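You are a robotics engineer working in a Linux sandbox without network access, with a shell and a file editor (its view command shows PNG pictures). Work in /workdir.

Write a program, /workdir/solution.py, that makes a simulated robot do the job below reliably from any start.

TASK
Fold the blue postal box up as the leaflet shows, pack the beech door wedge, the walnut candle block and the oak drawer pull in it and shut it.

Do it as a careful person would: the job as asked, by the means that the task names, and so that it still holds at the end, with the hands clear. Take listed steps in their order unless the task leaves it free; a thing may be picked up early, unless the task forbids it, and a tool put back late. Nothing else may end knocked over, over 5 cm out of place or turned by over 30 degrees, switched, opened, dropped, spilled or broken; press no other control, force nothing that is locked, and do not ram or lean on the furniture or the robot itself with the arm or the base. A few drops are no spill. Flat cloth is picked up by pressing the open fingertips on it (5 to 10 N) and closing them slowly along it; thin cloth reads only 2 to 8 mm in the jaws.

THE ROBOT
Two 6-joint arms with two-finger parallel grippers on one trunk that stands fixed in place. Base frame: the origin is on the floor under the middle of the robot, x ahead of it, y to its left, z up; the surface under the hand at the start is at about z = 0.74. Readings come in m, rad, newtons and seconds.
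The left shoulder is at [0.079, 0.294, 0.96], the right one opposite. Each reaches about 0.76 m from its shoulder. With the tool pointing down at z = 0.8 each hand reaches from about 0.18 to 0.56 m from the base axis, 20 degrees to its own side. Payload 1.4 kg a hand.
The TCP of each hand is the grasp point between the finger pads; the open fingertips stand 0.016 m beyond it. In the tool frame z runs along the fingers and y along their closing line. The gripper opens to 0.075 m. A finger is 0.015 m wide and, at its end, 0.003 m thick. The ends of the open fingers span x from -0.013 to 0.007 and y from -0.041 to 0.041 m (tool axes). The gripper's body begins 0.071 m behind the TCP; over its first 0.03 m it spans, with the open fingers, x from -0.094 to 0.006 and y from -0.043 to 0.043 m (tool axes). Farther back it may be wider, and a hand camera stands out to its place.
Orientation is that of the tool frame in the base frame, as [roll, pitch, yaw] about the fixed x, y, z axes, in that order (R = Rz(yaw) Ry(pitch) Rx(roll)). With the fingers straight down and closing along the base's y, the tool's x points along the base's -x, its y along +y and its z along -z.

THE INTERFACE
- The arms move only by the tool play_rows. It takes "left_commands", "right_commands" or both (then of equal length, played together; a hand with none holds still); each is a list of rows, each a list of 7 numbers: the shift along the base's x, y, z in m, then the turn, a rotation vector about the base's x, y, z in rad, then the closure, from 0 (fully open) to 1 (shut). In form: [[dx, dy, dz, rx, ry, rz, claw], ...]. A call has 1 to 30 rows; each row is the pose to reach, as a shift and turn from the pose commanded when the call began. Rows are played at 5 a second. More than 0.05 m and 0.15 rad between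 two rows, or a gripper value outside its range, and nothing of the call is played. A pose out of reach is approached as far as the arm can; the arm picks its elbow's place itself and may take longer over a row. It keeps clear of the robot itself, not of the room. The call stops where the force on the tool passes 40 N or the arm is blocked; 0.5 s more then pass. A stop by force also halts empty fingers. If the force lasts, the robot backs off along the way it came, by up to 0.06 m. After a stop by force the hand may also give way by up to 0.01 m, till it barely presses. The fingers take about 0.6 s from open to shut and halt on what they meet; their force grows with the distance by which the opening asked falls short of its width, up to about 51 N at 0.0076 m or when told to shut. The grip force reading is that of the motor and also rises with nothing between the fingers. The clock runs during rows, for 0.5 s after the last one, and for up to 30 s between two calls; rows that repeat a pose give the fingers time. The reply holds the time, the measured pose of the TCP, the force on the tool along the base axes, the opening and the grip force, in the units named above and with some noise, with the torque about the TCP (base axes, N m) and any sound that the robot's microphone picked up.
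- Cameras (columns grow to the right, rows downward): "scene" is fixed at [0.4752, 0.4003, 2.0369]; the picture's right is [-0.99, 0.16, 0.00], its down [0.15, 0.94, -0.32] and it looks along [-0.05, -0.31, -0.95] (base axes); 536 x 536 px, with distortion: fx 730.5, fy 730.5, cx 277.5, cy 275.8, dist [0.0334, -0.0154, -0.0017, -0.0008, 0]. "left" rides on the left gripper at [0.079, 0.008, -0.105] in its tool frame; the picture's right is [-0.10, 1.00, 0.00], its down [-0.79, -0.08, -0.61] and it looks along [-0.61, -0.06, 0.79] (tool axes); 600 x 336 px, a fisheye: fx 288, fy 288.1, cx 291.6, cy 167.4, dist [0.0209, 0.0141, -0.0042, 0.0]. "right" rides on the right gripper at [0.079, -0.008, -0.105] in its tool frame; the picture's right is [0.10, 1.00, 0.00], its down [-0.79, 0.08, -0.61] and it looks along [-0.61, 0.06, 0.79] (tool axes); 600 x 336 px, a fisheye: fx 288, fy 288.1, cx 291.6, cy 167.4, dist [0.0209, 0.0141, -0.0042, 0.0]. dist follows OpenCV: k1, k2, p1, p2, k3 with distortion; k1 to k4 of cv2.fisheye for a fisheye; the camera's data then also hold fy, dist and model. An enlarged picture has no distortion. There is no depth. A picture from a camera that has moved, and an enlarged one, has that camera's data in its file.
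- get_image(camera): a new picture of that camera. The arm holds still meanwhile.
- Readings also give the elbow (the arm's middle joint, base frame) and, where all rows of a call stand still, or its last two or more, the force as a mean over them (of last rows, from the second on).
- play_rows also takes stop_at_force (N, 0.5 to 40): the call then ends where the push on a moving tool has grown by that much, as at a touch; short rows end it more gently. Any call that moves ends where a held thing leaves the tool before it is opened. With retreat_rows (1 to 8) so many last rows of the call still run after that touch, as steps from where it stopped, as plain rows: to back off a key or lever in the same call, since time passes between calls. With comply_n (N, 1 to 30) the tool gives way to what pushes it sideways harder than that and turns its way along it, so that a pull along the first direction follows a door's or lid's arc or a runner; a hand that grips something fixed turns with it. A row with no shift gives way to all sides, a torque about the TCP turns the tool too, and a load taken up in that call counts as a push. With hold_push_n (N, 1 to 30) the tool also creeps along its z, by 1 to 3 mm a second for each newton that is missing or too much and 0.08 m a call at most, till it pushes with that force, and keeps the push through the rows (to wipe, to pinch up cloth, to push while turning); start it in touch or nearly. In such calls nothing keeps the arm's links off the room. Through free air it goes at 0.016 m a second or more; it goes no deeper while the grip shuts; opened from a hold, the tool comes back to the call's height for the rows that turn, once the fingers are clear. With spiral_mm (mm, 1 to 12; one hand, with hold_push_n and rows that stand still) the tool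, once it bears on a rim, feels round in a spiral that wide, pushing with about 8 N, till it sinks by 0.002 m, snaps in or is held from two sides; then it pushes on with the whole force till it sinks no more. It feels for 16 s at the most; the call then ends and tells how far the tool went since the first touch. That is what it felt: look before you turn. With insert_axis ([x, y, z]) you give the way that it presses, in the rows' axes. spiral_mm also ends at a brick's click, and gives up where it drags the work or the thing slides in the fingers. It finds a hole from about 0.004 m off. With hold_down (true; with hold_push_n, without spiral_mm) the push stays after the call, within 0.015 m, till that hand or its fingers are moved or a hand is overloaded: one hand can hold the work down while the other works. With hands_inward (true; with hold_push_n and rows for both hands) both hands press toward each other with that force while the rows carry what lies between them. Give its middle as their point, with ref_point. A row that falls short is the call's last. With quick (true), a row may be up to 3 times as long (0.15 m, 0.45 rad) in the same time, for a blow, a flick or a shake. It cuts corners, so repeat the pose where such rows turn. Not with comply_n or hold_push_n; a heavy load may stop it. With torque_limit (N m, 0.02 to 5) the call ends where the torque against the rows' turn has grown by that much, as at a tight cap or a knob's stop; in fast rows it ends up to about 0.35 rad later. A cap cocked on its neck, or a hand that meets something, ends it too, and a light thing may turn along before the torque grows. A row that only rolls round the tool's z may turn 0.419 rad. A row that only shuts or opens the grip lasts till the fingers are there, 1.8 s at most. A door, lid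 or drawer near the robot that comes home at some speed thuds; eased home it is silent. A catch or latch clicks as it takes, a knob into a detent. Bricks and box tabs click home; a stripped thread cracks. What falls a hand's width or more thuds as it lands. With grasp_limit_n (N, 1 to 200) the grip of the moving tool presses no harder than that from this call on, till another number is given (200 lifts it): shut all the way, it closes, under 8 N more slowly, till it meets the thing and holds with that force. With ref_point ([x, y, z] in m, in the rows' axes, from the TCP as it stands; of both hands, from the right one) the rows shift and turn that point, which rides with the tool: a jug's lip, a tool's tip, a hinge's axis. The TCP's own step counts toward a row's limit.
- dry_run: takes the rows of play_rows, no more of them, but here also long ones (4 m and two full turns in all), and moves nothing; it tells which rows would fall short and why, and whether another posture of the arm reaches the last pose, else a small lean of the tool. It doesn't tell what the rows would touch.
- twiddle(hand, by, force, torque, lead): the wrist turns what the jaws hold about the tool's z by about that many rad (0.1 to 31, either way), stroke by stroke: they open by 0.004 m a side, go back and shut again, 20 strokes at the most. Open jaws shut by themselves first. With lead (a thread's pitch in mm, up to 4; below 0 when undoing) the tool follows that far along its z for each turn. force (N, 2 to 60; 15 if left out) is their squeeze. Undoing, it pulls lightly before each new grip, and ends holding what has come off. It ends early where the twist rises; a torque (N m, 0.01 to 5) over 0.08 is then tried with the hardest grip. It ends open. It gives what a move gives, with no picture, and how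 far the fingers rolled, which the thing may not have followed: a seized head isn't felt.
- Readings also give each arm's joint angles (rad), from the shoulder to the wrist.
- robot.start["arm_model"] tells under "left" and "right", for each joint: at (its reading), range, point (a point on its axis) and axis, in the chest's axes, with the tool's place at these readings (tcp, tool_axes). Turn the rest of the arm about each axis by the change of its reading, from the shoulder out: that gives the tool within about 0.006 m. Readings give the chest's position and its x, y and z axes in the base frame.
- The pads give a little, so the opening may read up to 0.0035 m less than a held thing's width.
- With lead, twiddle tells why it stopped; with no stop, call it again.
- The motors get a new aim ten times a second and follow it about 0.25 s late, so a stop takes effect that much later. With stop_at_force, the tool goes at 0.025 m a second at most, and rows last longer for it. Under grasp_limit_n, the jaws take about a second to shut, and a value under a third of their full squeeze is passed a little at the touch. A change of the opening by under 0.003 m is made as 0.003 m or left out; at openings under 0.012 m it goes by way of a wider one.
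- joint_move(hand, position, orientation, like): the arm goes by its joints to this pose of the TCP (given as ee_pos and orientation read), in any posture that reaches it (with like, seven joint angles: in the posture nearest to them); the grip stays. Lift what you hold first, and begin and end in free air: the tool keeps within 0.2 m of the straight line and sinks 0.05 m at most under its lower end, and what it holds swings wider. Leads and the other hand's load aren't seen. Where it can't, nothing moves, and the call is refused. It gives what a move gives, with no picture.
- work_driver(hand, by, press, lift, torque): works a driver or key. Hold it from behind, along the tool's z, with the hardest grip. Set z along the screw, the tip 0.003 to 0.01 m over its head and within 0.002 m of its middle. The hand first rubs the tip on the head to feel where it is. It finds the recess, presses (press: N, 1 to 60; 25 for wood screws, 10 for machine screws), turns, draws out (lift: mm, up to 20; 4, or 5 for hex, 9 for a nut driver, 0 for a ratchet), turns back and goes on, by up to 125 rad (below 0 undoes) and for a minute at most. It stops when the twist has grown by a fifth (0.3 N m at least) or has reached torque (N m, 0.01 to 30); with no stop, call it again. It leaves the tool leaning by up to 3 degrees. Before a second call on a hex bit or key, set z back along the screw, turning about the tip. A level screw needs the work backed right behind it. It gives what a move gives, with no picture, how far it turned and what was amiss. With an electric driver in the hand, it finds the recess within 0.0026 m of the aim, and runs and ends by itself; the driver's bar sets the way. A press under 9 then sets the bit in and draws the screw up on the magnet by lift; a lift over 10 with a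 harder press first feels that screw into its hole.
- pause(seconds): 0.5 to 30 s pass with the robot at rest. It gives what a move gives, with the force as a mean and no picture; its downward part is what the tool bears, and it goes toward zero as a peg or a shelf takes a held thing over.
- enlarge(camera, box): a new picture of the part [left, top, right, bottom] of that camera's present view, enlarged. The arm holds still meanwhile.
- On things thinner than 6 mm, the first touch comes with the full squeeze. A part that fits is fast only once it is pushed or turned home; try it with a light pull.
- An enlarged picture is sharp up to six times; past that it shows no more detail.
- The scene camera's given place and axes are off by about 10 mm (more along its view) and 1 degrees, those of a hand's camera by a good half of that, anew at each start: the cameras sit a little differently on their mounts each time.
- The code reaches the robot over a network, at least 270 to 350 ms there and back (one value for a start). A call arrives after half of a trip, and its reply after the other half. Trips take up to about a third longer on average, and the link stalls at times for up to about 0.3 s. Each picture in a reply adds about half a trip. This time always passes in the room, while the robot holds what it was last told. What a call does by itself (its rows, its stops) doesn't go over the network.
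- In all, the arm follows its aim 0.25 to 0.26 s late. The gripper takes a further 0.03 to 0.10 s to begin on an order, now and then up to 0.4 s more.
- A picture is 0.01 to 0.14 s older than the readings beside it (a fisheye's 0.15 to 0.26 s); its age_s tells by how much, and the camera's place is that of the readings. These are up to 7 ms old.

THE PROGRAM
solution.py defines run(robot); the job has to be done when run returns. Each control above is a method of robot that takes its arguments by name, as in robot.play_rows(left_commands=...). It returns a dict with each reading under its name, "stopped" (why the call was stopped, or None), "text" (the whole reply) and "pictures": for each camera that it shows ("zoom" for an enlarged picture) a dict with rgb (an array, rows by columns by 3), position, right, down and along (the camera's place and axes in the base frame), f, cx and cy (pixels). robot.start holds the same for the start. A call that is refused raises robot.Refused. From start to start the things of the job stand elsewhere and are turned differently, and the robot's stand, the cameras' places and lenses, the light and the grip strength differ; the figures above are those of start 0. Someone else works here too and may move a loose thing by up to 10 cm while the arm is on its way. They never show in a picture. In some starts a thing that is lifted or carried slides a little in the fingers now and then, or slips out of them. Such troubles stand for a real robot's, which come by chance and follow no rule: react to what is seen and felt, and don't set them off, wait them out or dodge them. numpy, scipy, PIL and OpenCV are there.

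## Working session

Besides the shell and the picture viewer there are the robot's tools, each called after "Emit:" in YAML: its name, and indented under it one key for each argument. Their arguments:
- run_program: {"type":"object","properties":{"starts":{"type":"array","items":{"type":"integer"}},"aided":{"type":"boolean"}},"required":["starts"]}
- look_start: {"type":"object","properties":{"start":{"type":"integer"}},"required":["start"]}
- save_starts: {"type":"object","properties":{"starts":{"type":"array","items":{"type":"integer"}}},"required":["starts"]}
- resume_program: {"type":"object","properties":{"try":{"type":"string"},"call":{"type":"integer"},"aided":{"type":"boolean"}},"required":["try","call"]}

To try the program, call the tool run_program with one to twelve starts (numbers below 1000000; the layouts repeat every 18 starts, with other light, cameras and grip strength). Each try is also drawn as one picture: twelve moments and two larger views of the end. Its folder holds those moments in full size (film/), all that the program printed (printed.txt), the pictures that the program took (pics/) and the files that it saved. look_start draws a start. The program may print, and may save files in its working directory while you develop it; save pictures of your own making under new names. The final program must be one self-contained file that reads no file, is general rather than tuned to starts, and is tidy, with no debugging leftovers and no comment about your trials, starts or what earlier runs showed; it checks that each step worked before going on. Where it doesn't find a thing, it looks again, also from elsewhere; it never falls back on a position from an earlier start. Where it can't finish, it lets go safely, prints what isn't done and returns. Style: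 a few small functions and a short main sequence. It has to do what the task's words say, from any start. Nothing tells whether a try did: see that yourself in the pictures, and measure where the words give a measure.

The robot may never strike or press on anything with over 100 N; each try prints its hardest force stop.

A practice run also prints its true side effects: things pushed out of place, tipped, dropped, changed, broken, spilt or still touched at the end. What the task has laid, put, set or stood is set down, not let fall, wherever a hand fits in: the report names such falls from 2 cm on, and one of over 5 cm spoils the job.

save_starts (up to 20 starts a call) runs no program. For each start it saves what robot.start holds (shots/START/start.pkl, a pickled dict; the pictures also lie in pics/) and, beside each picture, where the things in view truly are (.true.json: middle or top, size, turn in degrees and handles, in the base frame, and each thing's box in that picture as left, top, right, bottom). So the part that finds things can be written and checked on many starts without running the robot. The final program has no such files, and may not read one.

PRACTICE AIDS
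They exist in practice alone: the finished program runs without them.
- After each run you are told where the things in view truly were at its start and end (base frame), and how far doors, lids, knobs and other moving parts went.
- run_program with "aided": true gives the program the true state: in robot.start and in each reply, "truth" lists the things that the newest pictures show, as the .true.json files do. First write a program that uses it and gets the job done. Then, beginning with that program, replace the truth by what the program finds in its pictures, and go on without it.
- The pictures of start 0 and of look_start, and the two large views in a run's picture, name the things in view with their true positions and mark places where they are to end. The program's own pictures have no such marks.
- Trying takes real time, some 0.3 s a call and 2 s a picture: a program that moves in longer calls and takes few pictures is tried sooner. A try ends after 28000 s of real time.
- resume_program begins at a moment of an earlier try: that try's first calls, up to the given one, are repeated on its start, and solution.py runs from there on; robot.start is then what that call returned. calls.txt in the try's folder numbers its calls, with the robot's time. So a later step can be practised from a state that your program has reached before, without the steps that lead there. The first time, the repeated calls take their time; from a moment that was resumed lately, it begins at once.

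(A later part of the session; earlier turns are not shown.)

```bash
cd /workdir; cat src/k_fold.py
```

```text
# ---------------------------------------------------------------- side walls, wings and flap

# For each kind of panel: how far it is bent (degrees), for how long (s), and at what angle it must rest at least.
FOLDS = {"side": (150, 12, 77), "ear": (158, 5, 84), "wing": (165, 5, 92), "flap": (100, 0.5, 42)}


def kind(name):
    return name.strip("+-").split()[-1]


def sprung(angle):
    """Where a crease comes to rest that was bent so far."""
    return 0.57 * (angle - rad(12))


def fold_each(bench, names, task_of, fold):
    """Folds panels till they stay up, always the one within the best reach first."""
    for _ in range(3 * len(names)):
        names = [name for name in names if bench.box.angles[name] < rad(FOLDS[kind(name)][2])]
        if not names:
            return
        tasks = [task_of(bench.box, name) for name in names]
        fold(bench, bench.plan(max(tasks, key=lambda task: bench.plan_at(bench.box.T, task).room)))
    raise Failed("a panel doesn't stay up")


class Nip:
    """The jaws stand across a crease: the inner finger pins the card, the outer one takes the panel up and over."""

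    def __init__(self, name, yaw, pitch, along):
        self.name, self.yaw, self.pitch, self.along = name, yaw, pitch, along

    def stroke(self, box, back, rolls, widths, press=0, lift=0, inward=0, height=0, squeeze=0, speed=0.05):
        """The inner finger stands so far back from the crease, and the hand rolls about its tip."""
        rolls, widths, press, lift, inward, height = np.broadcast_arrays(*map(np.atleast_1d, (rolls, widths, press, lift, inward, height)))
        none = np.zeros(len(rolls))
        R = leaning(self.yaw + none, np.pi + none, rolls) @ about(1, self.pitch)
        points = np.c_[none - back, none + self.along, CARD / 2 + height + corner_drop(R) + 0.002 * np.sin(rolls).clip(0)]
        pushes = np.c_[-inward, none, lift - press, none, -(press + lift) * widths / 2 * np.cos(rolls), none]
        return stroke(box.crease(self.name), R, points, widths, pushes, speed, -X)._replace(widths=widths - squeeze)


def nip_task(box, name):
    middle, aside = (0.225 * box.crease(name)[1, 1], 0.02) if kind(name) == "wing" else (0, 0.04)
    nips = [Nip(name, yaw, pitch, middle + along) for along in (0, aside, -aside) for yaw in rad([90, -90]) for pitch in rad([0, 15, -15])]
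    return Task([Work([n.stroke(box, 0.025, 0, JAW, height=0.055), n.stroke(box, 0.025, rad([0, 30, 15]), [0.07, 0.06, 0.02], 28, 4, 4)],
                      None, None, n.pitch ** 2 / 25, n) for n in nips], [name])


def nip_over(bench, arm, nip, back, roll):
    """Shuts the jaws on a raised panel till it is bent as far as its kind needs, and keeps it so."""
    bend, dwell, _ = FOLDS[kind(nip.name)]
    bend = rad(bend)
    last = max(back * np.cos(roll) + depth(nip.name) * np.cos(bend - roll) + 0.0015, back * np.sin(bend) / np.sin(bend - roll))
    widths = np.linspace(arm.width, min(last, arm.width), 5)[1:]
    rolls = np.interp(widths, [back, back + 0.02], [roll, roll if roll > 0.5 else roll / 2])
    bench.do(arm, nip.stroke(bench.box, back, rolls, widths, 25, inward=3, speed=0.02), grasp_limit_n=15)
    bench.hands.wait(dwell)
    bench.box.angles[nip.name] = sprung(bend)


def nip_once(bench, arm, nip, dig):
    """Bends a panel a stage further: first by friction at its edge, then from below. The outer finger presses down with dig."""
    box, r, rest = bench.box, depth(nip.name), bench.box.angles[nip.name]
    flat, tilt = rest < rad(4), rad(-2.5)
    back = min(JAW - r * np.cos(rest) - 0.005, r + 0.004)
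    log("NIP", nip.name, round(np.degrees(rest)), 12, 2, "dig", dig, "toward %.2f" % ((box.T @ box.crease(nip.name))[:2, 0] @ unit((arm.tip()[:3, 3] - arm.foot)[:2])), "far %.2f" % np.linalg.norm((arm.tip()[:3, 3] - arm.foot)[:2]), "pitch %.0f" % np.degrees(nip.pitch))
    edge, roll = back + r * np.cos(rest), np.arctan2(0.013, back)
    bench.expect(nip.name, 2 * rest + rad(8), rest - rad(6), rad(112))
    bench.do(arm, chain(nip.stroke(box, back, tilt, JAW, height=[0.012, 0.005]),
                        nip.stroke(box, back, tilt, [JAW, edge, edge, edge], [3, 6, 14, 21], [-1, -3, -dig, -dig]),
                        nip.stroke(box, back, tilt, edge, 25, -dig * flat, np.linspace(0, 2, 4), squeeze=0.008)),
             grasp_limit_n=12 if flat else 10)
    if rest < rad(45):
        back = np.clip(arm.width + 0.001 - r * np.cos(rest), back - 0.008, back)
        rolls = np.linspace(0, 5.8 * r if flat else rad(30), 4)
        widths = back * np.cos(rolls) + r * np.cos(np.arcsin(np.minimum(np.sin(rest) + back / r * np.sin(rolls), 0.8)))
        bench.do(arm, nip.stroke(box, back, rolls, widths, 28, [2, 5, 4, 4], 2, squeeze=0.011, speed=0.03))
        roll = rolls[-1]
    if rest > rad(32):
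        nip_over(bench, arm, nip, back, roll)
    widths = np.minimum(arm.width + np.array([0.005, 0.03, JAW, JAW]), JAW)
    bench.do(arm, chain(nip.stroke(box, back, roll * np.array([1, 1, 0.5, 0]), widths, [24, 15, 10, 2]),
                        nip.stroke(box, back, 0, JAW, height=[0.004, 0.025])))
    bench.look(arm)


def nip_up(bench, plan):
    """Raises a panel with one hand, till it stays up."""
    arm, nip = plan.arm, plan.work.how
    bench.begin(plan)
    rests = [-1, -1, -1, bench.box.angles[nip.name]]
    while rests[-4] + rad(3) < rests[-1] < rad(FOLDS[kind(nip.name)][2]):
        nip_once(bench, arm, nip, 6 if rests[-1] < rad(4) and len(rests) % 2 else 3)
        rests.append(bench.box.angles[nip.name])
    bench.hands.line(arm, [raised(arm.tip(arm.goal), 0.045)], grasp_limit_n=200)
    if rests[-1] < rad(FOLDS[kind(nip.name)][2]):
        raise Failed("a panel doesn't come up")


# ---------------------------------------------------------------- the ears

class Ear:
    """The jaws stand astride an ear and turn with it about its crease, from the angle first to the angle last."""

    def __init__(self, name, flip, lean, first, last):
        self.name, self.flip, self.lean, self.first, self.last = name, flip, lean, first, last
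        self.cost = 0.012 * (last < rad(140)) + 0.016 * (rad(FOLDS["ear"][0]) - last) + 0.005 * np.linalg.norm(lean) + 0.008 * first

    def stroke(self, box, angles, width, height=0.032, slack=0):
        """With slack, the jaws allow for the side wall's leaning out."""
        side = "side" + self.name[-1]
        frame = box.folded({side: np.pi / 2}).crease(self.name)
        out = arc(1, angles) @ frame[:3, :3].T
        yaw = azimuth(arc(self.flip, np.maximum(angles, self.first)) @ frame[:3, :3].T)
        width = width + 0.03 * np.sin(self.first - np.array(angles)).clip(0)
        points = frame[:3, 3] * [1, 1, 0] + (0.039 + 0.005 * self.flip) * out + np.multiply.outer(height + 0 * yaw, Z)
        points += np.multiply.outer(slack * 0.045 * np.cos(box.angles[side]), PANELS[side][2])
        return Stroke(pose(upright(yaw) @ about(1, -(heading(yaw) @ self.lean)), points), width + 0 * yaw, wrench(0 * points), 0.07)

    def entering(self, box, above):
        return self.stroke(box, [box.angles[self.name]] * 2, 0.044, np.array([above, 0.032]), np.array([1, 0.7]))


def ear_task(box, name):
    side, end = 1 if name[-1] == "+" else -1, 1 if name[0] == "b" else -1
    holds = presses([[u, v, CARD] for u, v in ((-0.03 * side, -0.04 * end), (0, -0.11 * end), (0.05, -0.17), (-0.05, -0.17),
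                                               (0.06, 0.18), (-0.06, 0.18), (0.06, 0.27), (-0.06, 0.27))])
    start, until = box.angles[name], rad(FOLDS["ear"][0])
    ears = [Ear(name, flip, lean, first, last) for last in (until, rad(144), rad(110)) if last > min(1.75 * start + 0.3, until - 0.01)
            for first in (0, rad(45)) for flip in (1, -1) for lean in (0 * X, 0.3 * X, -0.3 * X, 0.3 * Y, -0.3 * Y)
            if last < until or lean[1] * end <= 0]      # leant over the crease, a finger would push the side wall out
    return Task([Work([ear.entering(box, 0.075), ear.stroke(box, np.linspace(start, ear.last, 7), 0.004),
                       ear.stroke(box, sprung(ear.last), 0.02, 0.075)], holds, -10 * Z, ear.cost, ear) for ear in ears],
                [name], [{name: angle} for angle in rad([45, 90, 135])])


def fold_ear(bench, plan):
    arm, ear = plan.arm, plan.work.how
    bench.begin(plan)
    box, start, rest = bench.box, bench.box.angles[ear.name], sprung(ear.last)
    bench.do(arm, ear.entering(box, 0.05))
    bench.expect(ear.name, rest, start - rad(6), rad(112))
    bench.hands.grip(arm, ear.stroke(box, start, 0.0035).widths[0])
    bench.do(arm, ear.stroke(box, np.linspace(start, ear.last, 12), 0.0035))
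    bench.hands.wait(FOLDS["ear"][1] * (4 if rad(140) < ear.last < rad(150) else 1))
    bench.do(arm, chain(ear.stroke(box, np.linspace(ear.last, rest, 6), np.linspace(0.0035, 0.016, 6)), ear.stroke(box, rest, 0.02, 0.075)))
    bench.end(plan)


# ---------------------------------------------------------------- raising the front wall

def behind_edge(front, bend, sink):
    """Where a fingertip stands behind the front wall's panels, so far under their far edge, in the frame of that wall's crease.

    The inner wall is turned by bend from the front wall."""
    slope = front + bend
    edge = arc(0.0508, front) + arc(0.0069, front + bend / 2) + arc(0.0491, slope) + arc(CARD / 2, slope - np.pi / 2)
    return edge - arc(sink, np.maximum(slope, np.pi / 2))


def bend_of(box):
    return box.angles["rim"] + box.angles["inner"]


def expect_front(bench, likely, most):
    """Tells the next look where the front wall may rest; its top may have been bent, too."""
    bench.box.angles["front"] = likely
    bench.guesses = [{"front": front, "rim": bend} for front in np.arange(0, most, rad(2.2)) for bend in rad(np.arange(0, 41, 4))]


class Pad:
    """The pad of the outer finger at the far edge of the front wall's panels, in the frame of that wall's crease."""
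    r, lift, press, until = 0.1068, 2.6, 11, rad(70)

    def __init__(self, R, along):
        self.R, self.along = R, along * Y

    def stroke(self, box, points, pushes=(0, 0, 0), speed=0.06):
        return stroke(box.crease("front"), self.R, points + self.along + corner_drop(self.R) * Z, 0.04, pushes, speed, X)

    def beside(self, *heights):
        return (self.r + 0.007) * X + np.outer(np.array(heights) - CARD / 2, Z)

    def lifting(self, box):
        """Lands beside the flat panels, presses on their edge and takes it up by friction."""
        up = rad([2, 10, 25, 45])
        pushes = arc(-self.press * np.array([1, 1, 0.7, 0.4]), 0.9 * up) + arc(self.lift * np.array([0.3, 0.8, 1, 1]), 0.9 * up + np.pi / 2)
        return [self.stroke(box, self.beside(0.015, 0.004, 0, 0), np.outer([0, 0, -3, -4], Z), 0.05),
                self.stroke(box, self.beside(0, 0, 0) - 0.007 * X, [[-4, 0, -3], [-8, 0, -3], [-self.press, 0, -2]], 0.02),
                self.stroke(box, arc(self.r - 0.003, up) - CARD / 2 * Z, pushes, 0.04), self.stroke(box, self.beside(0.04))]

    def entering(self, box):
        """Gets under the raised edge."""
        return [self.stroke(box, self.beside(0.03, 0.003, 0.001), speed=0.06),
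                self.stroke(box, self.beside(0.001, 0.001) - 0.007 * X, np.outer([-2, -self.lift - 1], X), 0.03)]

    def behind(self, box, fronts):
        """Where the pad's end is with the wall pushed to these angles, and its top giving way a little."""
        return behind_edge(fronts, bend_of(box) + rad(16), np.interp(fronts, rad([0, 30]), [0.007, 0.011]))

    def bending(self, box, fronts, offset=0):
        chords = fronts + bend_of(box) / 2 + rad(8)
        inward, onward = np.interp(chords, rad([10, 30, 55, 75]), [1.3, 1, 0.4, 0]), np.interp(chords, rad([35, 80]), [1.1, 0.7])
        return self.stroke(box, self.behind(box, fronts) + offset, self.lift * (arc(-inward, chords) + arc(onward, chords + np.pi / 2)))

    def leaving(self, box):
        back = self.behind(box, np.linspace(self.until - rad(10), rad(17), 5))
        return self.stroke(box, np.vstack([back, back[-1] * X + (self.r + 0.025) * Z]), speed=0.08)


def front_task(box):
    frame, works = box.crease("front"), []
    for along in (0, 0.018, -0.018):
        holds = presses(apply(frame, [[-back, along + aside, CARD / 2] for back in (0.085, 0.11) for aside in (0, 0.018, -0.018)]))
        for yaw in (np.pi / 2, -np.pi / 2):
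            for pitch in rad([0, 15, -15]):
                pad = Pad(leaning(yaw, 0, rad(5)) @ about(1, pitch), along)
                strokes = [pad.stroke(box, pad.beside(0.05)), pad.lifting(box)[2], pad.bending(box, rad([50, 70])), pad.leaving(box)]
                works.append(Work(strokes, holds, 0.6 * pad.press * frame[:3, 0] - 20 * Z, abs(pitch) / 140, pad))
    return Task(works, family("front"), [{"front": angle} for angle in rad([45, 60, 80])])


def break_front(bench, arm, pad):
    """Breaks the front wall's crease, so that a fingertip fits under the far edge."""
    for _ in range(5):
        if bench.box.angles["front"] + bend_of(bench.box) / 2 > rad(7):
            return
        expect_front(bench, rad(10), rad(24))
        for s in pad.lifting(bench.box):
            bench.do(arm, s, hold=20)
        bench.look(arm)
    raise Failed("the front wall doesn't come up")


def raise_front(bench):
    """Bends the front wall up till it stays well off the table."""
    if bench.box.angles["front"] > rad(22):
        return
    plan = bench.plan(front_task(bench.box))
    arm, pad = plan.arm, plan.work.how
    bench.begin(plan)
    break_front(bench, arm, pad)
    box, offset = bench.box, np.zeros(3)
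    fronts = np.linspace(box.angles["front"] - rad(6), pad.until, 5)
    expect_front(bench, sprung(pad.until), rad(46))
    for s in pad.entering(box):
        bench.do(arm, s, hold=HOLD)
    for step in np.c_[fronts[:-1], fronts[1:]]:
        bench.do(arm, pad.bending(box, step, offset), hold=HOLD)
        offset += 0.5 * (pad.behind(box, step)[1] - bench.place(arm, "front", 1)) * [1, 0, 1]
    bench.do(arm, pad.leaving(bench.box), hold=10)
    bench.end(plan)
    if bench.box.angles["front"] < rad(22):
        raise Failed("the front wall doesn't stay up")


# ---------------------------------------------------------------- rolling the inner wall over the ears

ROLLED = {name: rad(angle) for name, angle in (("front", 90), ("rim", 81), ("inner", 98), ("side+", 89), ("side-", 89),
                                               ("front ear+", 90), ("front ear-", 90))}


class Roller:
    """The inner finger raises the front wall and rolls its top over the ears, while the outer one backs the wall."""

    def __init__(self, R, anew):
        self.R, self.lean = R, rad(26) * anew       # anew: the top is bent over from an earlier try

    def stroke(self, box, points, widths, pushes=(0, 0, 0), speed=0.06, side=0 * X, lean=0.0):
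        return stroke(box.crease("front"), about(1, lean) @ self.R, np.array(points) + corner_drop(self.R) * Z, widths, pushes, speed, side)

    def on_top(self, bends, front=np.pi / 2):
        """Where the inner finger is with the inner wall turned so far from the front wall."""
        sink = np.interp(bends, rad([115, 145]), [0.014, 0.012])
        return behind_edge(front, bends, sink) + np.outer(np.interp(bends, rad([60, 120]), [0.003, 0]), X)

    def raising(self, box):
        """Comes down behind the wall and pushes it upright; over a bent top, the inner finger has to be lifted after that."""
        angles = np.linspace(box.angles["front"], np.pi / 2, 4)
        if self.lean:
            x = arc(0.0508, angles)[:, 0]
            points = np.c_[np.r_[x[0] + [0.016, 0.016], x[1:] + 0.002, 0.002, 0.002], np.zeros(7), [0.11] + [0.036] * 6]
            return self.stroke(box, points, [JAW] * 6 + [0.046], np.outer([0, 0, 2, 3, 4, 4, 4], -X), side=X, lean=self.lean * (np.arange(7) > 4))
        points = self.on_top(bend_of(box) + 0 * angles, angles)
        start = [[0.017, 0, 0.04], [0.017, 0, 0.002]] + np.maximum(arc(0.054, angles[0]) - points[0], 0) * X
        return self.stroke(box, np.vstack([points[0] + start, points]), 0.045, np.vstack([0 * X, 0 * X, arc(1.5, angles + np.pi / 2)]), side=-X)

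    def rolling(self, box, bend, front, height, offset=0):
        """From the given height of the inner finger on; the outer one closes in only once it is below the wall's top."""
        lean = np.clip((height - 0.036) / 0.04, 0, self.lean)
        point = self.on_top(bend, front)
        push = arc(-np.interp(bend, rad([30, 70]), [7, 5]), bend) - np.interp(bend, rad([0, 50]), [3, 0]) * Z
        width = (0.002 + 0.0508 * np.cos(front) - point[0, 0]) / np.cos(lean) if height - 0.04 * lean < 0.043 else 0.05
        return self.stroke(box, point + offset, width, np.minimum(push, [2, 0, 9]), side=-X, lean=lean)

    def pinching(self, box, heights, press=0):
        return self.stroke(box, np.outer(heights, Z) - 0.0035 * X, 0, -press * Z, 0.03)

    def leaving(self, box):
        return self.stroke(box, np.outer([0.01, 0.015, 0.02, 0.09], Z), [0.03, 0.05, 0.07, 0.07], speed=0.08)

    def pressing(self, box, along, force):
        top = np.array([-0.006, along, 0.054])
        return self.stroke(box, top + np.outer([0.012, 0, 0, 0, 0, 0.012], Z), 0.003, np.outer([0, 2, force, force, 0, 0], -Z))


def roll_task(box):
    holds = presses([[u, v, CARD] for v in (0.05, 0.11, 0.18, 0.26) for u in (0, 0.02, -0.02)])
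    rollers = [Roller(upright(yaw) @ about(1, pitch), bend_of(box) > rad(60)) for yaw in (np.pi / 2, -np.pi / 2) for pitch in rad([0, 15, -15, 30, -30])]
    return Task([Work([roller.raising(box), *(roller.rolling(box, bend, np.pi / 2, 0.04) for bend in rad([90, 160])), roller.leaving(box)],
                      holds, np.array([0, -4.2, -HOLD]), abs(roller.R[2, 0]) / 140, roller) for roller in rollers],
                family("front"), [{"front": a, "rim": b, "inner": b} for a, b in rad([[45, 0], [90, 0], [90, 25], [90, 50]])])


def roll_to(bench, arm, roller, front, until, offset):
    """Bends the top in steps, each from where the finger has got to, with the front wall at a given angle; gives the last stroke."""
    bends = rad(np.arange(181))
    for _ in range(12):
        place = bench.place(arm, "front", -1) * [1, 0, 1]
        bend = bends[np.linalg.norm(roller.on_top(bends, front) - place, axis=1).argmin()]
        log("   BEND", round(np.degrees(front)), round(np.degrees(bend)), "place", np.round(place * 1e3)[::2], "offset", np.round(offset * 1e3)[::2])
        if bend > until:
            return True
        aim = min(bend + rad(15 if rad(68) < bend < rad(115) else 25), until + rad(12))
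        bench.do(arm, roller.rolling(bench.box, aim, front, place[2], offset), hold=HOLD)
        offset += 0.5 * (roller.on_top(aim, front)[0] - bench.place(arm, "front", -1)) * [1, 0, 1]
        offset.clip([-0.018, 0, -0.028], [0.025, 0, 0.01], offset)
    return False


def press_ears(bench, arm, roller, offset):
    """Presses the top down on the ears, which rights the side walls; the front wall is drawn off, lest it jam them."""
    place = bench.place(arm, "front", -1) * [1, 0, 1]
    out, farthest = place[0] + 0.004, place[0] + 0.011
    for _ in range(9):
        aim = np.array([out, 0, place[2] - 0.007])
        bench.do(arm, roller.stroke(bench.box, aim + offset, 0.05, [0.5, 0, -5], side=-X), hold=HOLD)
        place = bench.place(arm, "front", -1) * [1, 0, 1]
        log("   PRESS place", np.round(place * 1e3)[::2], "out", round(out * 1e3), "offset", np.round(offset * 1e3)[::2])
        offset += (aim - place) * [0.9, 0, 0.5]
        if place[2] < 0.045:
            break
        if place[2] > aim[2] + 0.004:
            out = np.clip(place[0] + 0.003, out, farthest)


def roll_over(bench, arm, roller):
    """Turns the inner wall down over the ears and pinches it upright."""
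    box, offset = bench.box, np.zeros(3)
    bench.do(arm, roller.raising(box), hold=HOLD)
    if not roller.lean and roll_to(bench, arm, roller, np.pi / 2, rad(68), offset):
        press_ears(bench, arm, roller, offset)
    if roll_to(bench, arm, roller, rad(87), rad(142), offset):
        bench.do(arm, roller.stroke(box, [[-0.012, 0, 0.01]], 0.03), hold=HOLD)
        bench.hands.wait(2)
        bench.hands.grip(arm, 0)
        bench.do(arm, roller.pinching(box, [0.012, 0.018, 0.018], -4), hold=10)
        bench.hands.grip(arm, 0, grasp_limit_n=9)       # held gently, the tabs drop into the mouths of their slots
        bench.do(arm, roller.pinching(box, [0.018, 0.007, 0.007], 5), hold=10)
        bench.hands.wait(2)
        bench.hands.grip(arm, 0.016, grasp_limit_n=200)
    bench.do(arm, roller.leaving(box), hold=10)
    bench.box = box.folded({name: ROLLED[name] for name in ("front", "rim", "inner")})
    bench.guesses = [ROLLED] + [{"front": f, "rim": b, "inner": b} for f in rad(np.arange(36, 76, 3)) for b in rad(np.arange(0, 58, 3))]
    bench.look(arm)


def roll_front(bench):
    """Rolls the front wall's top over the ears, and presses on it till both tabs have clicked home."""
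    plan = bench.plan(roll_task(bench.box))
    arm, roller = plan.arm, plan.work.how
    bench.begin(plan)
    if bench.box.angles["front"] < rad(80):
        roll_over(bench, arm, roller)
        bench.hands.clicks *= bench.box.angles["front"] > rad(80)
    for along, force in ((0, 16), (0.045, 24), (-0.045, 24), (0, 30)):
        if bench.hands.clicks < 2 and bench.box.angles["front"] > rad(80):
            with suppress(Failed):
                bench.do(arm, roller.pressing(bench.box, along, force), hold=10)
    bench.end(plan)
    if bench.hands.clicks < 2 or bench.box.angles["front"] < rad(80):
        raise Failed("the inner wall's tabs don't click home")
    bench.locked = ROLLED
```

```bash
cd /workdir; cat src/dev.py src/n_main.py; cat my/r.sh my/f.sh my/p.sh my/off.py
```

```text
# ---------------------------------------------------------------- DEV
import pickle, time, os, traceback
np.set_printoptions(precision=3, suppress=True, linewidth=220)
_DEV = dict(calls=0, t=0.0, truth={}, last=None, G=None, seen=set(), help=False, dump=True, notes=True, t0=time.time())
def log(*a):
    line = f"[{_DEV['calls']} {_DEV['t']:.0f}s] " + " ".join(f"{x:.3f}" if isinstance(x, float) else str(x) for x in a)
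    with open("log.txt", "a") as f: f.write(line + "\n")
_NAMES = {'right side':'side+','left side':'side-','right front ear':'front ear+','left front ear':'front ear-','right back ear':'back ear+','left back ear':'back ear-',
 'front wall':'front','wall top':'rim','inner wall':'inner','back wall':'back','lid':'lid','lid flap':'flap','right lid wing':'wing+','left lid wing':'wing-'}
class Spy:
    def __init__(s, robot):
        s.r = robot; s.start = robot.start; s.Refused = robot.Refused; s.note(robot.start)
    def note(s, r):
        _DEV['t'] = r.get('t', _DEV['t']); _DEV['last'] = {k: v for k, v in r.items() if k != 'pictures'}
        _DEV['seen'] = set()
        for t in r.get('truth') or []:
            n = t['name'].replace('blue postal box ', ''); n = _NAMES.get(n, n); _DEV['truth'][n] = t; _DEV['seen'].add(n)
    def __getattr__(s, n):
        def f(**k):
            if _DEV['t'] - _DEV.get('step_t', 0) > 520: raise RuntimeError('dev cap')
            try: r = getattr(s.r, n)(**k)
            except s.Refused as e: _DEV['calls'] += 1; log('REFUSED', n, e); raise
            _DEV['calls'] += 1; s.note(r)
            ex = [l for l in r['text'].split('\n') if not l.startswith(('left', 'right', 't:', 'taken', 'chest', 'stops so')) or 'short' in l]
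            if any(ex) and n not in ('enlarge', 'get_image'): log('TEXT', ex)
            if n == 'joint_move': log('joint_move', k['hand'])
            return r
        return f
def tr(*names):
    T = _DEV['truth']; b = T.get('blue postal box')
    if not b: return ''
    now = {n: round(T[n]['now'], 1 if n in ('rim', 'inner') and T['inner']['now'] > 95 else None) for n in PANELS if n in T and 'inner' in T or n in T and n != 'rim'}; now['box'] = (*np.round(np.array(b['centre'][:2])*1e3).astype(int).tolist(), b['yaw'], b['tilt'])
    old = _DEV.get('told', {}) if not names else {}; _DEV['told'] = now
    return " ".join(f"{n.replace(' ear','E')}={v}{'' if n in _DEV['seen'] or n == 'box' else '?'}" for n, v in now.items() if v != old.get(n, 0))
def true_box():
    T = _DEV['truth']; b = T['blue postal box']
    ang = {n: rad(T[n]['now']) for n in PANELS if n in T}
    x0 = np.r_[b['centre'][:2], rad(b['yaw'])]
    m = Box(np.eye(4), ang); P = [np.zeros(2)]; Q = [b['centre'][:2]]
    for n in PANELS:
        if n in T and n in _DEV['seen'] and 'pivot' in T[n] and n[:4] != 'wing' and 'ear' not in n and abs(m.crease(n)[2,3]) < .003:
            P.append(m.crease(n)[:2, 3]); Q.append(T[n]['pivot'][:2])
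    P = np.c_[np.array(P), np.zeros(len(P))]
    x = least_squares(lambda x: np.r_[(apply(flat_pose(*x), P)[:, :2] - Q).ravel(), (x[2]-x0[2])*.05], x0).x
    return Box(flat_pose(*x), ang)
def true_items():
    G = np.eye(4) if _DEV['G'] is None else _DEV['G']
    return {n.split()[0]: G @ flat_pose(*t['centre'][:2], rad(t['yaw'])) for n, t in _DEV['truth'].items() if n.split()[0] in SIZES}
def keep(name, B):
    r = B.hands.robot; B.hands.robot = None
    pickle.dump((_DEV, B, {c: r.start['pictures'][c] for c in r.start['pictures']}), open(f"ck_{name}.pkl", "wb")); B.hands.robot = r
    log("CHECKPOINT", name, "call", _DEV['calls'], 'real %.0f' % (time.time() - _DEV['t0']), tr(1))
class _U(pickle.Unpickler):
    def find_class(s, m, n):
        return globals()[n] if n in globals() and isinstance(globals()[n], type) and not m.startswith(('numpy', 'scipy')) else super().find_class(m, n)
def load(path, robot):
    d, B, pics = _U(open(path, "rb")).load(); _DEV.update({k: v for k, v in d.items() if k not in ('help', 'dump', 'notes', 't0')})
    for a in B.hands.arms: a.error = np.vstack([a.error, np.zeros((6 - len(a.error), 6))])
    B.locked = getattr(B, 'locked', ROLLED if B.box.angles['inner'] > 1.4 else {})
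    B.hands.robot = Spy(robot); B.hands.robot.start = dict(robot.start, pictures=pics)
    return B
def publish():
    import sys, types
    m = types.ModuleType(Arm.__module__); m.__dict__.update(globals()); sys.modules[Arm.__module__] = m
def describe(plan):
    if plan.arm is None: return ''
    d=lambda T: "p%s cam %.0f lean %.0f to %.0f" % (np.round(T[:3,3]*1e3), np.degrees(azimuth(T[:3,0])), np.degrees(np.arccos(-T[2,2])), np.degrees(azimuth(-T[:3,2])))
    return plan.arm.side + ' ' + d(plan.work.strokes[0].poses[0]) + ('' if plan.hold is None else ' HOLD ' + d(plan.hold))
def _note(B, arm, s):
    p = apply(inv(B.box.T), arm.tip()[:3, 3])
    F = inv(B.box.T) @ arm.tip(arm.q - .12 * (arm.aim - arm.q), arm.way)
    if _DEV['notes']: log('  at', np.round(p*1e3).astype(int), 'off', np.round((p - s.poses[-1][:3, 3])*1e3).astype(int), 'flex', np.round((F[:3, 3] - s.poses[-1][:3, 3])*1e3).astype(int),
        np.round(np.degrees(turn_of(F[:3, :3] @ s.poses[-1][:3, :3].T))).astype(int), 'F', np.round(arm.force @ B.box.T[:3, :3]).astype(int), 'w%.0f' % (arm.width*1e3), tr())
_do, _both, _look, _track, _fit_item, _slide, _calibrate = Bench.do, Bench.do_both, Bench.look, track, fit_item, slide, calibrate
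def do_(B, arm, s, **k):
    r = _do(B, arm, s, **k); _note(B, arm, s); return r
def both_(B, strokes):
    _both(B, strokes)
    for arm, s in strokes.items(): _note(B, arm, s)
def raw(v): return (v.picture, v.T, v.doubt)
def truth_now():
    if 'blue postal box' not in _DEV['truth'] or _DEV['G'] is None: return None
    b = true_box(); return Box(_DEV['G'] @ b.T, b.angles)
def track(views, box, guesses, locked):
    t = time.process_time(); r = _track(views, box, guesses, locked)
    _DEV['tracked'] = ([raw(v) for v in views], box, guesses, r, time.process_time() - t); return r
def look_(B, arm=None):
    _DEV['seen_any'] = set(); prior = B.box
    try: moved = _look(B, arm)
    finally:
        T = truth_now(); views, box, guesses, (got, share), secs = _DEV.pop('tracked')
        if _DEV['dump']: pickle.dump((views, box, guesses, T, _DEV['seen'], got, share), open('look_%04d.pkl' % _DEV['calls'], 'wb'))
    if T is None:
        log('look share %.2f moved %.0f' % (share, moved*1e3), ' '.join('%s=%.0f' % (n.replace(' ear','E'), np.degrees(a)) for n, a in B.box.angles.items() if abs(a - _DEV.get('shown', {}).get(n, 0)) > rad(2))); _DEV['shown'] = dict(B.box.angles)
        return moved
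    e = place_of(inv(T.T) @ B.box.T); bad = {n: np.degrees(B.box.angles[n] - T.angles[n]) for n in NAMES[1:] if n in _DEV['seen']}
    far = np.abs(e * [1, 1, .1]).max() > .005 or any(abs(v) > (20 if n in ('rim', 'inner') else 8) for n, v in bad.items())
    log('LOOK' if far else 'look', 'share %.2f %.1fs moved %.0f err %.1f %.1f %.1f' % (share, secs, moved*1e3, e[0]*1e3, e[1]*1e3, np.degrees(e[2])),
        ' '.join('%s%+.0f' % (n.replace(' ear','E')+':', v) for n, v in bad.items() if abs(v) > (8 if n in ('rim', 'inner') else 2.5)), '|', tr())
    if far and _DEV['help']:
        B.box = Box(T.T, B.box.angles | {n: T.angles[n] for n in bad})
        moved = np.abs(apply(inv(prior.T) @ T.T, prior.corners()) - prior.corners()).max()
    return moved
def fit_item(views, name, middle, span, taken=()):
    r = _fit_item(views, name, middle, span, taken); T = true_items().get(name)
    if _DEV['G'] is not None and (len(views) > 1 or views[0].picture['f'] > 1000):
        if _DEV['dump']: pickle.dump(([raw(v) for v in views], name, middle, span, taken, T, r), open('item_%04d.pkl' % _DEV['calls'], 'wb'))
        if T is not None: log('   item err', name, np.round(place_of(inv(T) @ r[0]) * [1e3, 1e3, 57.3]), [(t['centre'][2], t.get('tilt')) for n, t in _DEV['truth'].items() if n.startswith(name)])
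    return r
_fit_arms = fit_arms
def fit_arms(tours, blank):
    if _DEV['dump']: pickle.dump((tours, blank), open('tours_%04d.pkl' % _DEV['calls'], 'wb'))
    return _fit_arms(tours, blank)
def slide(B, goal):
    log('SLIDE from', place_of(B.box.T) * [1, 1, 57.3], 'to', place_of(goal) * [1, 1, 57.3]); _DEV['slides'] = _DEV.get('slides', 0) + 1
    _slide(B, goal); log('slid', place_of(inv(goal) @ B.box.T) * [1e3, 1e3, 57.3])
Bench.do, Bench.do_both, Bench.look = do_, both_, look_
_print = print
def print(*a): log('PRINT', *a)
def steps(B, first, last=99):
    for k, (what, step) in list(enumerate(STEPS))[first:last + 1]:
        log('STEP', k, what); _DEV['step_t'] = _DEV['t']
        if not attempt(B, step): log('FAILED', what); return False
        if k == 0 and 'blue postal box' in _DEV['truth']:
            _DEV['G'] = B.box.T @ inv(true_box().T); log('G', place_of(inv(true_box().T) @ B.box.T) * [1e3, 1e3, 57.3], {n: np.round(place_of(inv(true_items().get(n, T)) @ T) * [1e3, 1e3, 57.3]) for n, T in B.items.items()})
        keep(str(k), B)
    if last > 10: B.let_go(); B.hands.picture('scene'); log('DONE', tr(1))
    return True
def auto(robot, more=99, last=99):
    import glob, re
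    if robot.start['t'] < 1: return steps(Bench(Spy(robot)), 0, min(more - 1, last))
    for f in sorted(glob.glob('/workdir/runs/*/log.txt'))[::-1]:
        for t, k in re.findall(r' (\d+)s\] CHECKPOINT (\d+)', open(f).read()):
            if abs(int(t) - robot.start['t']) < 3:
                path = f.replace('log.txt', 'ck_%s.pkl' % k); B = _U(open(path, 'rb')).load()[1]
                if all(np.abs(np.array(robot.start[a.side + '_joint angles'])[JOINTS] - a.q).max() < .01 for a in B.hands.arms):
                    B = load(path, robot); log('RESUMED', path); return steps(B, int(k) + 1, min(int(k) + more, last))
    log('no checkpoint')
def run(robot):
    publish()
    try: main(robot)
    except Exception: log(traceback.format_exc()); _print(traceback.format_exc()[-400:])
def why(arm, T, width, push, things, panels):
    q, margin = arm.solve(T); aim = q + arm.strain(q, push)
    balls, aimed = arm_balls(arm, q, width), arm_balls(arm, aim, width)
    lim = np.minimum(q - arm.range[:, 0], arm.range[:, 1] - q)
    parts = dict(joint=(np.minimum.reduce([margin, arm.margin(aim), 2.25 - q[..., 2]]) - .03) / 10, card=np.minimum(gaps(balls, panels), over_table(balls))[..., TIPS:].min(-1) + .004,
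        things=gaps(balls, things).min(-1) - .008, chest=gaps(aimed, [CHEST]).min(-1) - .008, give=(0.135 - np.linalg.norm(aimed[0][..., 0, :] - balls[0][..., 0, :], axis=-1)) / 2)
    k = min(parts, key=lambda k: parts[k].min()); i = parts[k].argmin()
    return '%s %.0f@%d%s' % (k, parts[k].min() * 1e3, i, ' j%d' % (lim[i].argmin() + 1 if lim[i].min() < .2 else 0) if k == 'joint' else '')
def whys(B, task, T=None, top=6):
    box = Box(B.box.T if T is None else T, B.box.angles); poses, widths, pushes = joined(task.works); out = []
    for arm in B.hands.arms:
        for k, w in enumerate(task.works):
            out.append((why(arm, box.T @ poses[k], widths[k], wrench(pushes[k], box.T[:3, :3]), B.things(), box.blocks(set(PANELS) - set(task.moving))), arm.side[0], k))
    return sorted(out, key=lambda o: -float(o[0].split()[1].split('@')[0]))[:top]


# ---------------------------------------------------------------- the job

STEPS = [("finding the things", calibrate),
         ("folding the side walls up", lambda bench: fold_each(bench, ["side+", "side-"], nip_task, nip_up)),
         ("folding the ears in", lambda bench: fold_each(bench, [name for name in NAMES if kind(name) == "ear"], ear_task, fold_ear)),
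         ("folding the front wall up", raise_front),
         ("rolling the inner wall in", roll_front),
         ("folding the wings and the flap up", lambda bench: fold_each(bench, ["wing+", "wing-", "flap"], nip_task, nip_up)),
         ("folding the back wall up", raise_back),
         ("packing the drawer pull", partial(pack, "oak")),
         ("packing the door wedge", partial(pack, "beech")),
         ("packing the candle block", partial(pack, "walnut")),
         ("shutting the lid", shut_lid)]


def attempt(bench, step, tries=5):
    """Does a step; where it goes wrong, lets go, looks again and starts it over. Tells whether it got done."""
    for k in range(tries):
        bench.whim = 0.012 if k else 0.001
        try:
            if k:
                bench.let_go()
            if k and step is not calibrate:
                bench.look()
            step(bench)
            return True
        except (Failed, bench.hands.robot.Refused) as trouble:
            print(trouble)
    return False


def run(robot):
    bench = Bench(robot)
    left = list(dropwhile(lambda step: attempt(bench, step[1]), STEPS))
    with suppress(Failed, robot.Refused):
        bench.let_go()
    print("Not done: " + ", ".join(what for what, _ in left) if left else "The box is folded, packed and shut.")
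#!/bin/bash
# usage: r.sh run step [nlines] [skip] : terse log of a step
awk -v k="STEP $2" -v n=${3:-30} -v s=${4:-0} 'index($0,k){f=1} f && !/route|joint_move| bend |STEP/{if(++c>s) print; if(c>=n) exit}' /workdir/runs/$1/log.txt | sed -e 's/np.float64//g; s/array//g; s/  */ /g; s/\[ /[/g; s/ [0-9]*s\]/]/; s/\.0, 0)/)/; s/flex \[[^]]*\] \[[^]]*\] //; s/the force on the tool passed its limit at/force/; s/(the readings.*//; s/share //; s/frontE/fE/g; s/backE/bE/g; s/ HOLD.*//' | cut -c1-${5:-120}
#!/bin/bash
# usage: f.sh run step from count : terse 'at' lines
awk -v k="STEP $2" 'index($0,k){f=1;next} /STEP|CHECKPOINT/{f=0} f' /workdir/runs/$1/log.txt | grep -E "\] +at |PRINT|TEXT" | sed -E 's/flex \[[^]]*\] \[[^]]*\] //; s/  */ /g; s/\[ /[/g; s/^\[[0-9]+ [0-9]+s\] (at )?//; s/^\[-?[0-9]+ /[/; s/ box=.*//; s/off \[-?[0-9]+ /o[/; s/F \[-?[0-9]+ /F[/; s/side/s/g; s/inner/i/; s/front/f/g; s/ w50//; s/ (back|lid|backE.)=[-0-9]+\??//g; s/PRINT.*/PRINT/' | tail -n +$3 | head -$4 | cut -c1-${5:-90}
#!/bin/bash
# usage: p.sh dir from to [width] [exclude]
awk -v a=$2 -v b=$3 '{c=substr($1,2)+0} c>=a && c<=b' /workdir/runs/$1/log.txt | grep -Ev "${5:-route|joint_move}" | sed -e 's/np.float64//g; s/array//g; s/  */ /g; s/\[ /[/g; s/ [0-9]*s\]/]/; s/\.0, 0)/)/; s/the force on the tool passed its limit at/force/; s/(the readings.*//; s/share //' | cut -c1-${4:-170}
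"""offline: exec the sources, then a snippet"""
import os,sys,numpy as np
os.makedirs('/tmp/mock',exist_ok=True); os.chdir('/tmp/mock')
import glob
src=''.join(open(f).read() for f in sorted(glob.glob('/workdir/src/[a-z]_*.py')))+open('/workdir/src/dev.py').read()+open('/workdir/my/vv.py').read()+open('/workdir/my/mock.py').read()
open('/tmp/mock/all.py','w').write(src)
G={'__name__':'<run_path>'}; exec(compile(src,'/tmp/mock/all.py','exec'),G)
G['print']=print; G['log']=lambda *a:print(*[('%.3f'%x if isinstance(x,float) else x) for x in a]); G['publish']()
exec(compile(open('/workdir/'+sys.argv[1]).read() if len(sys.argv)>1 else sys.stdin.read(),'snip','exec'),G)
```

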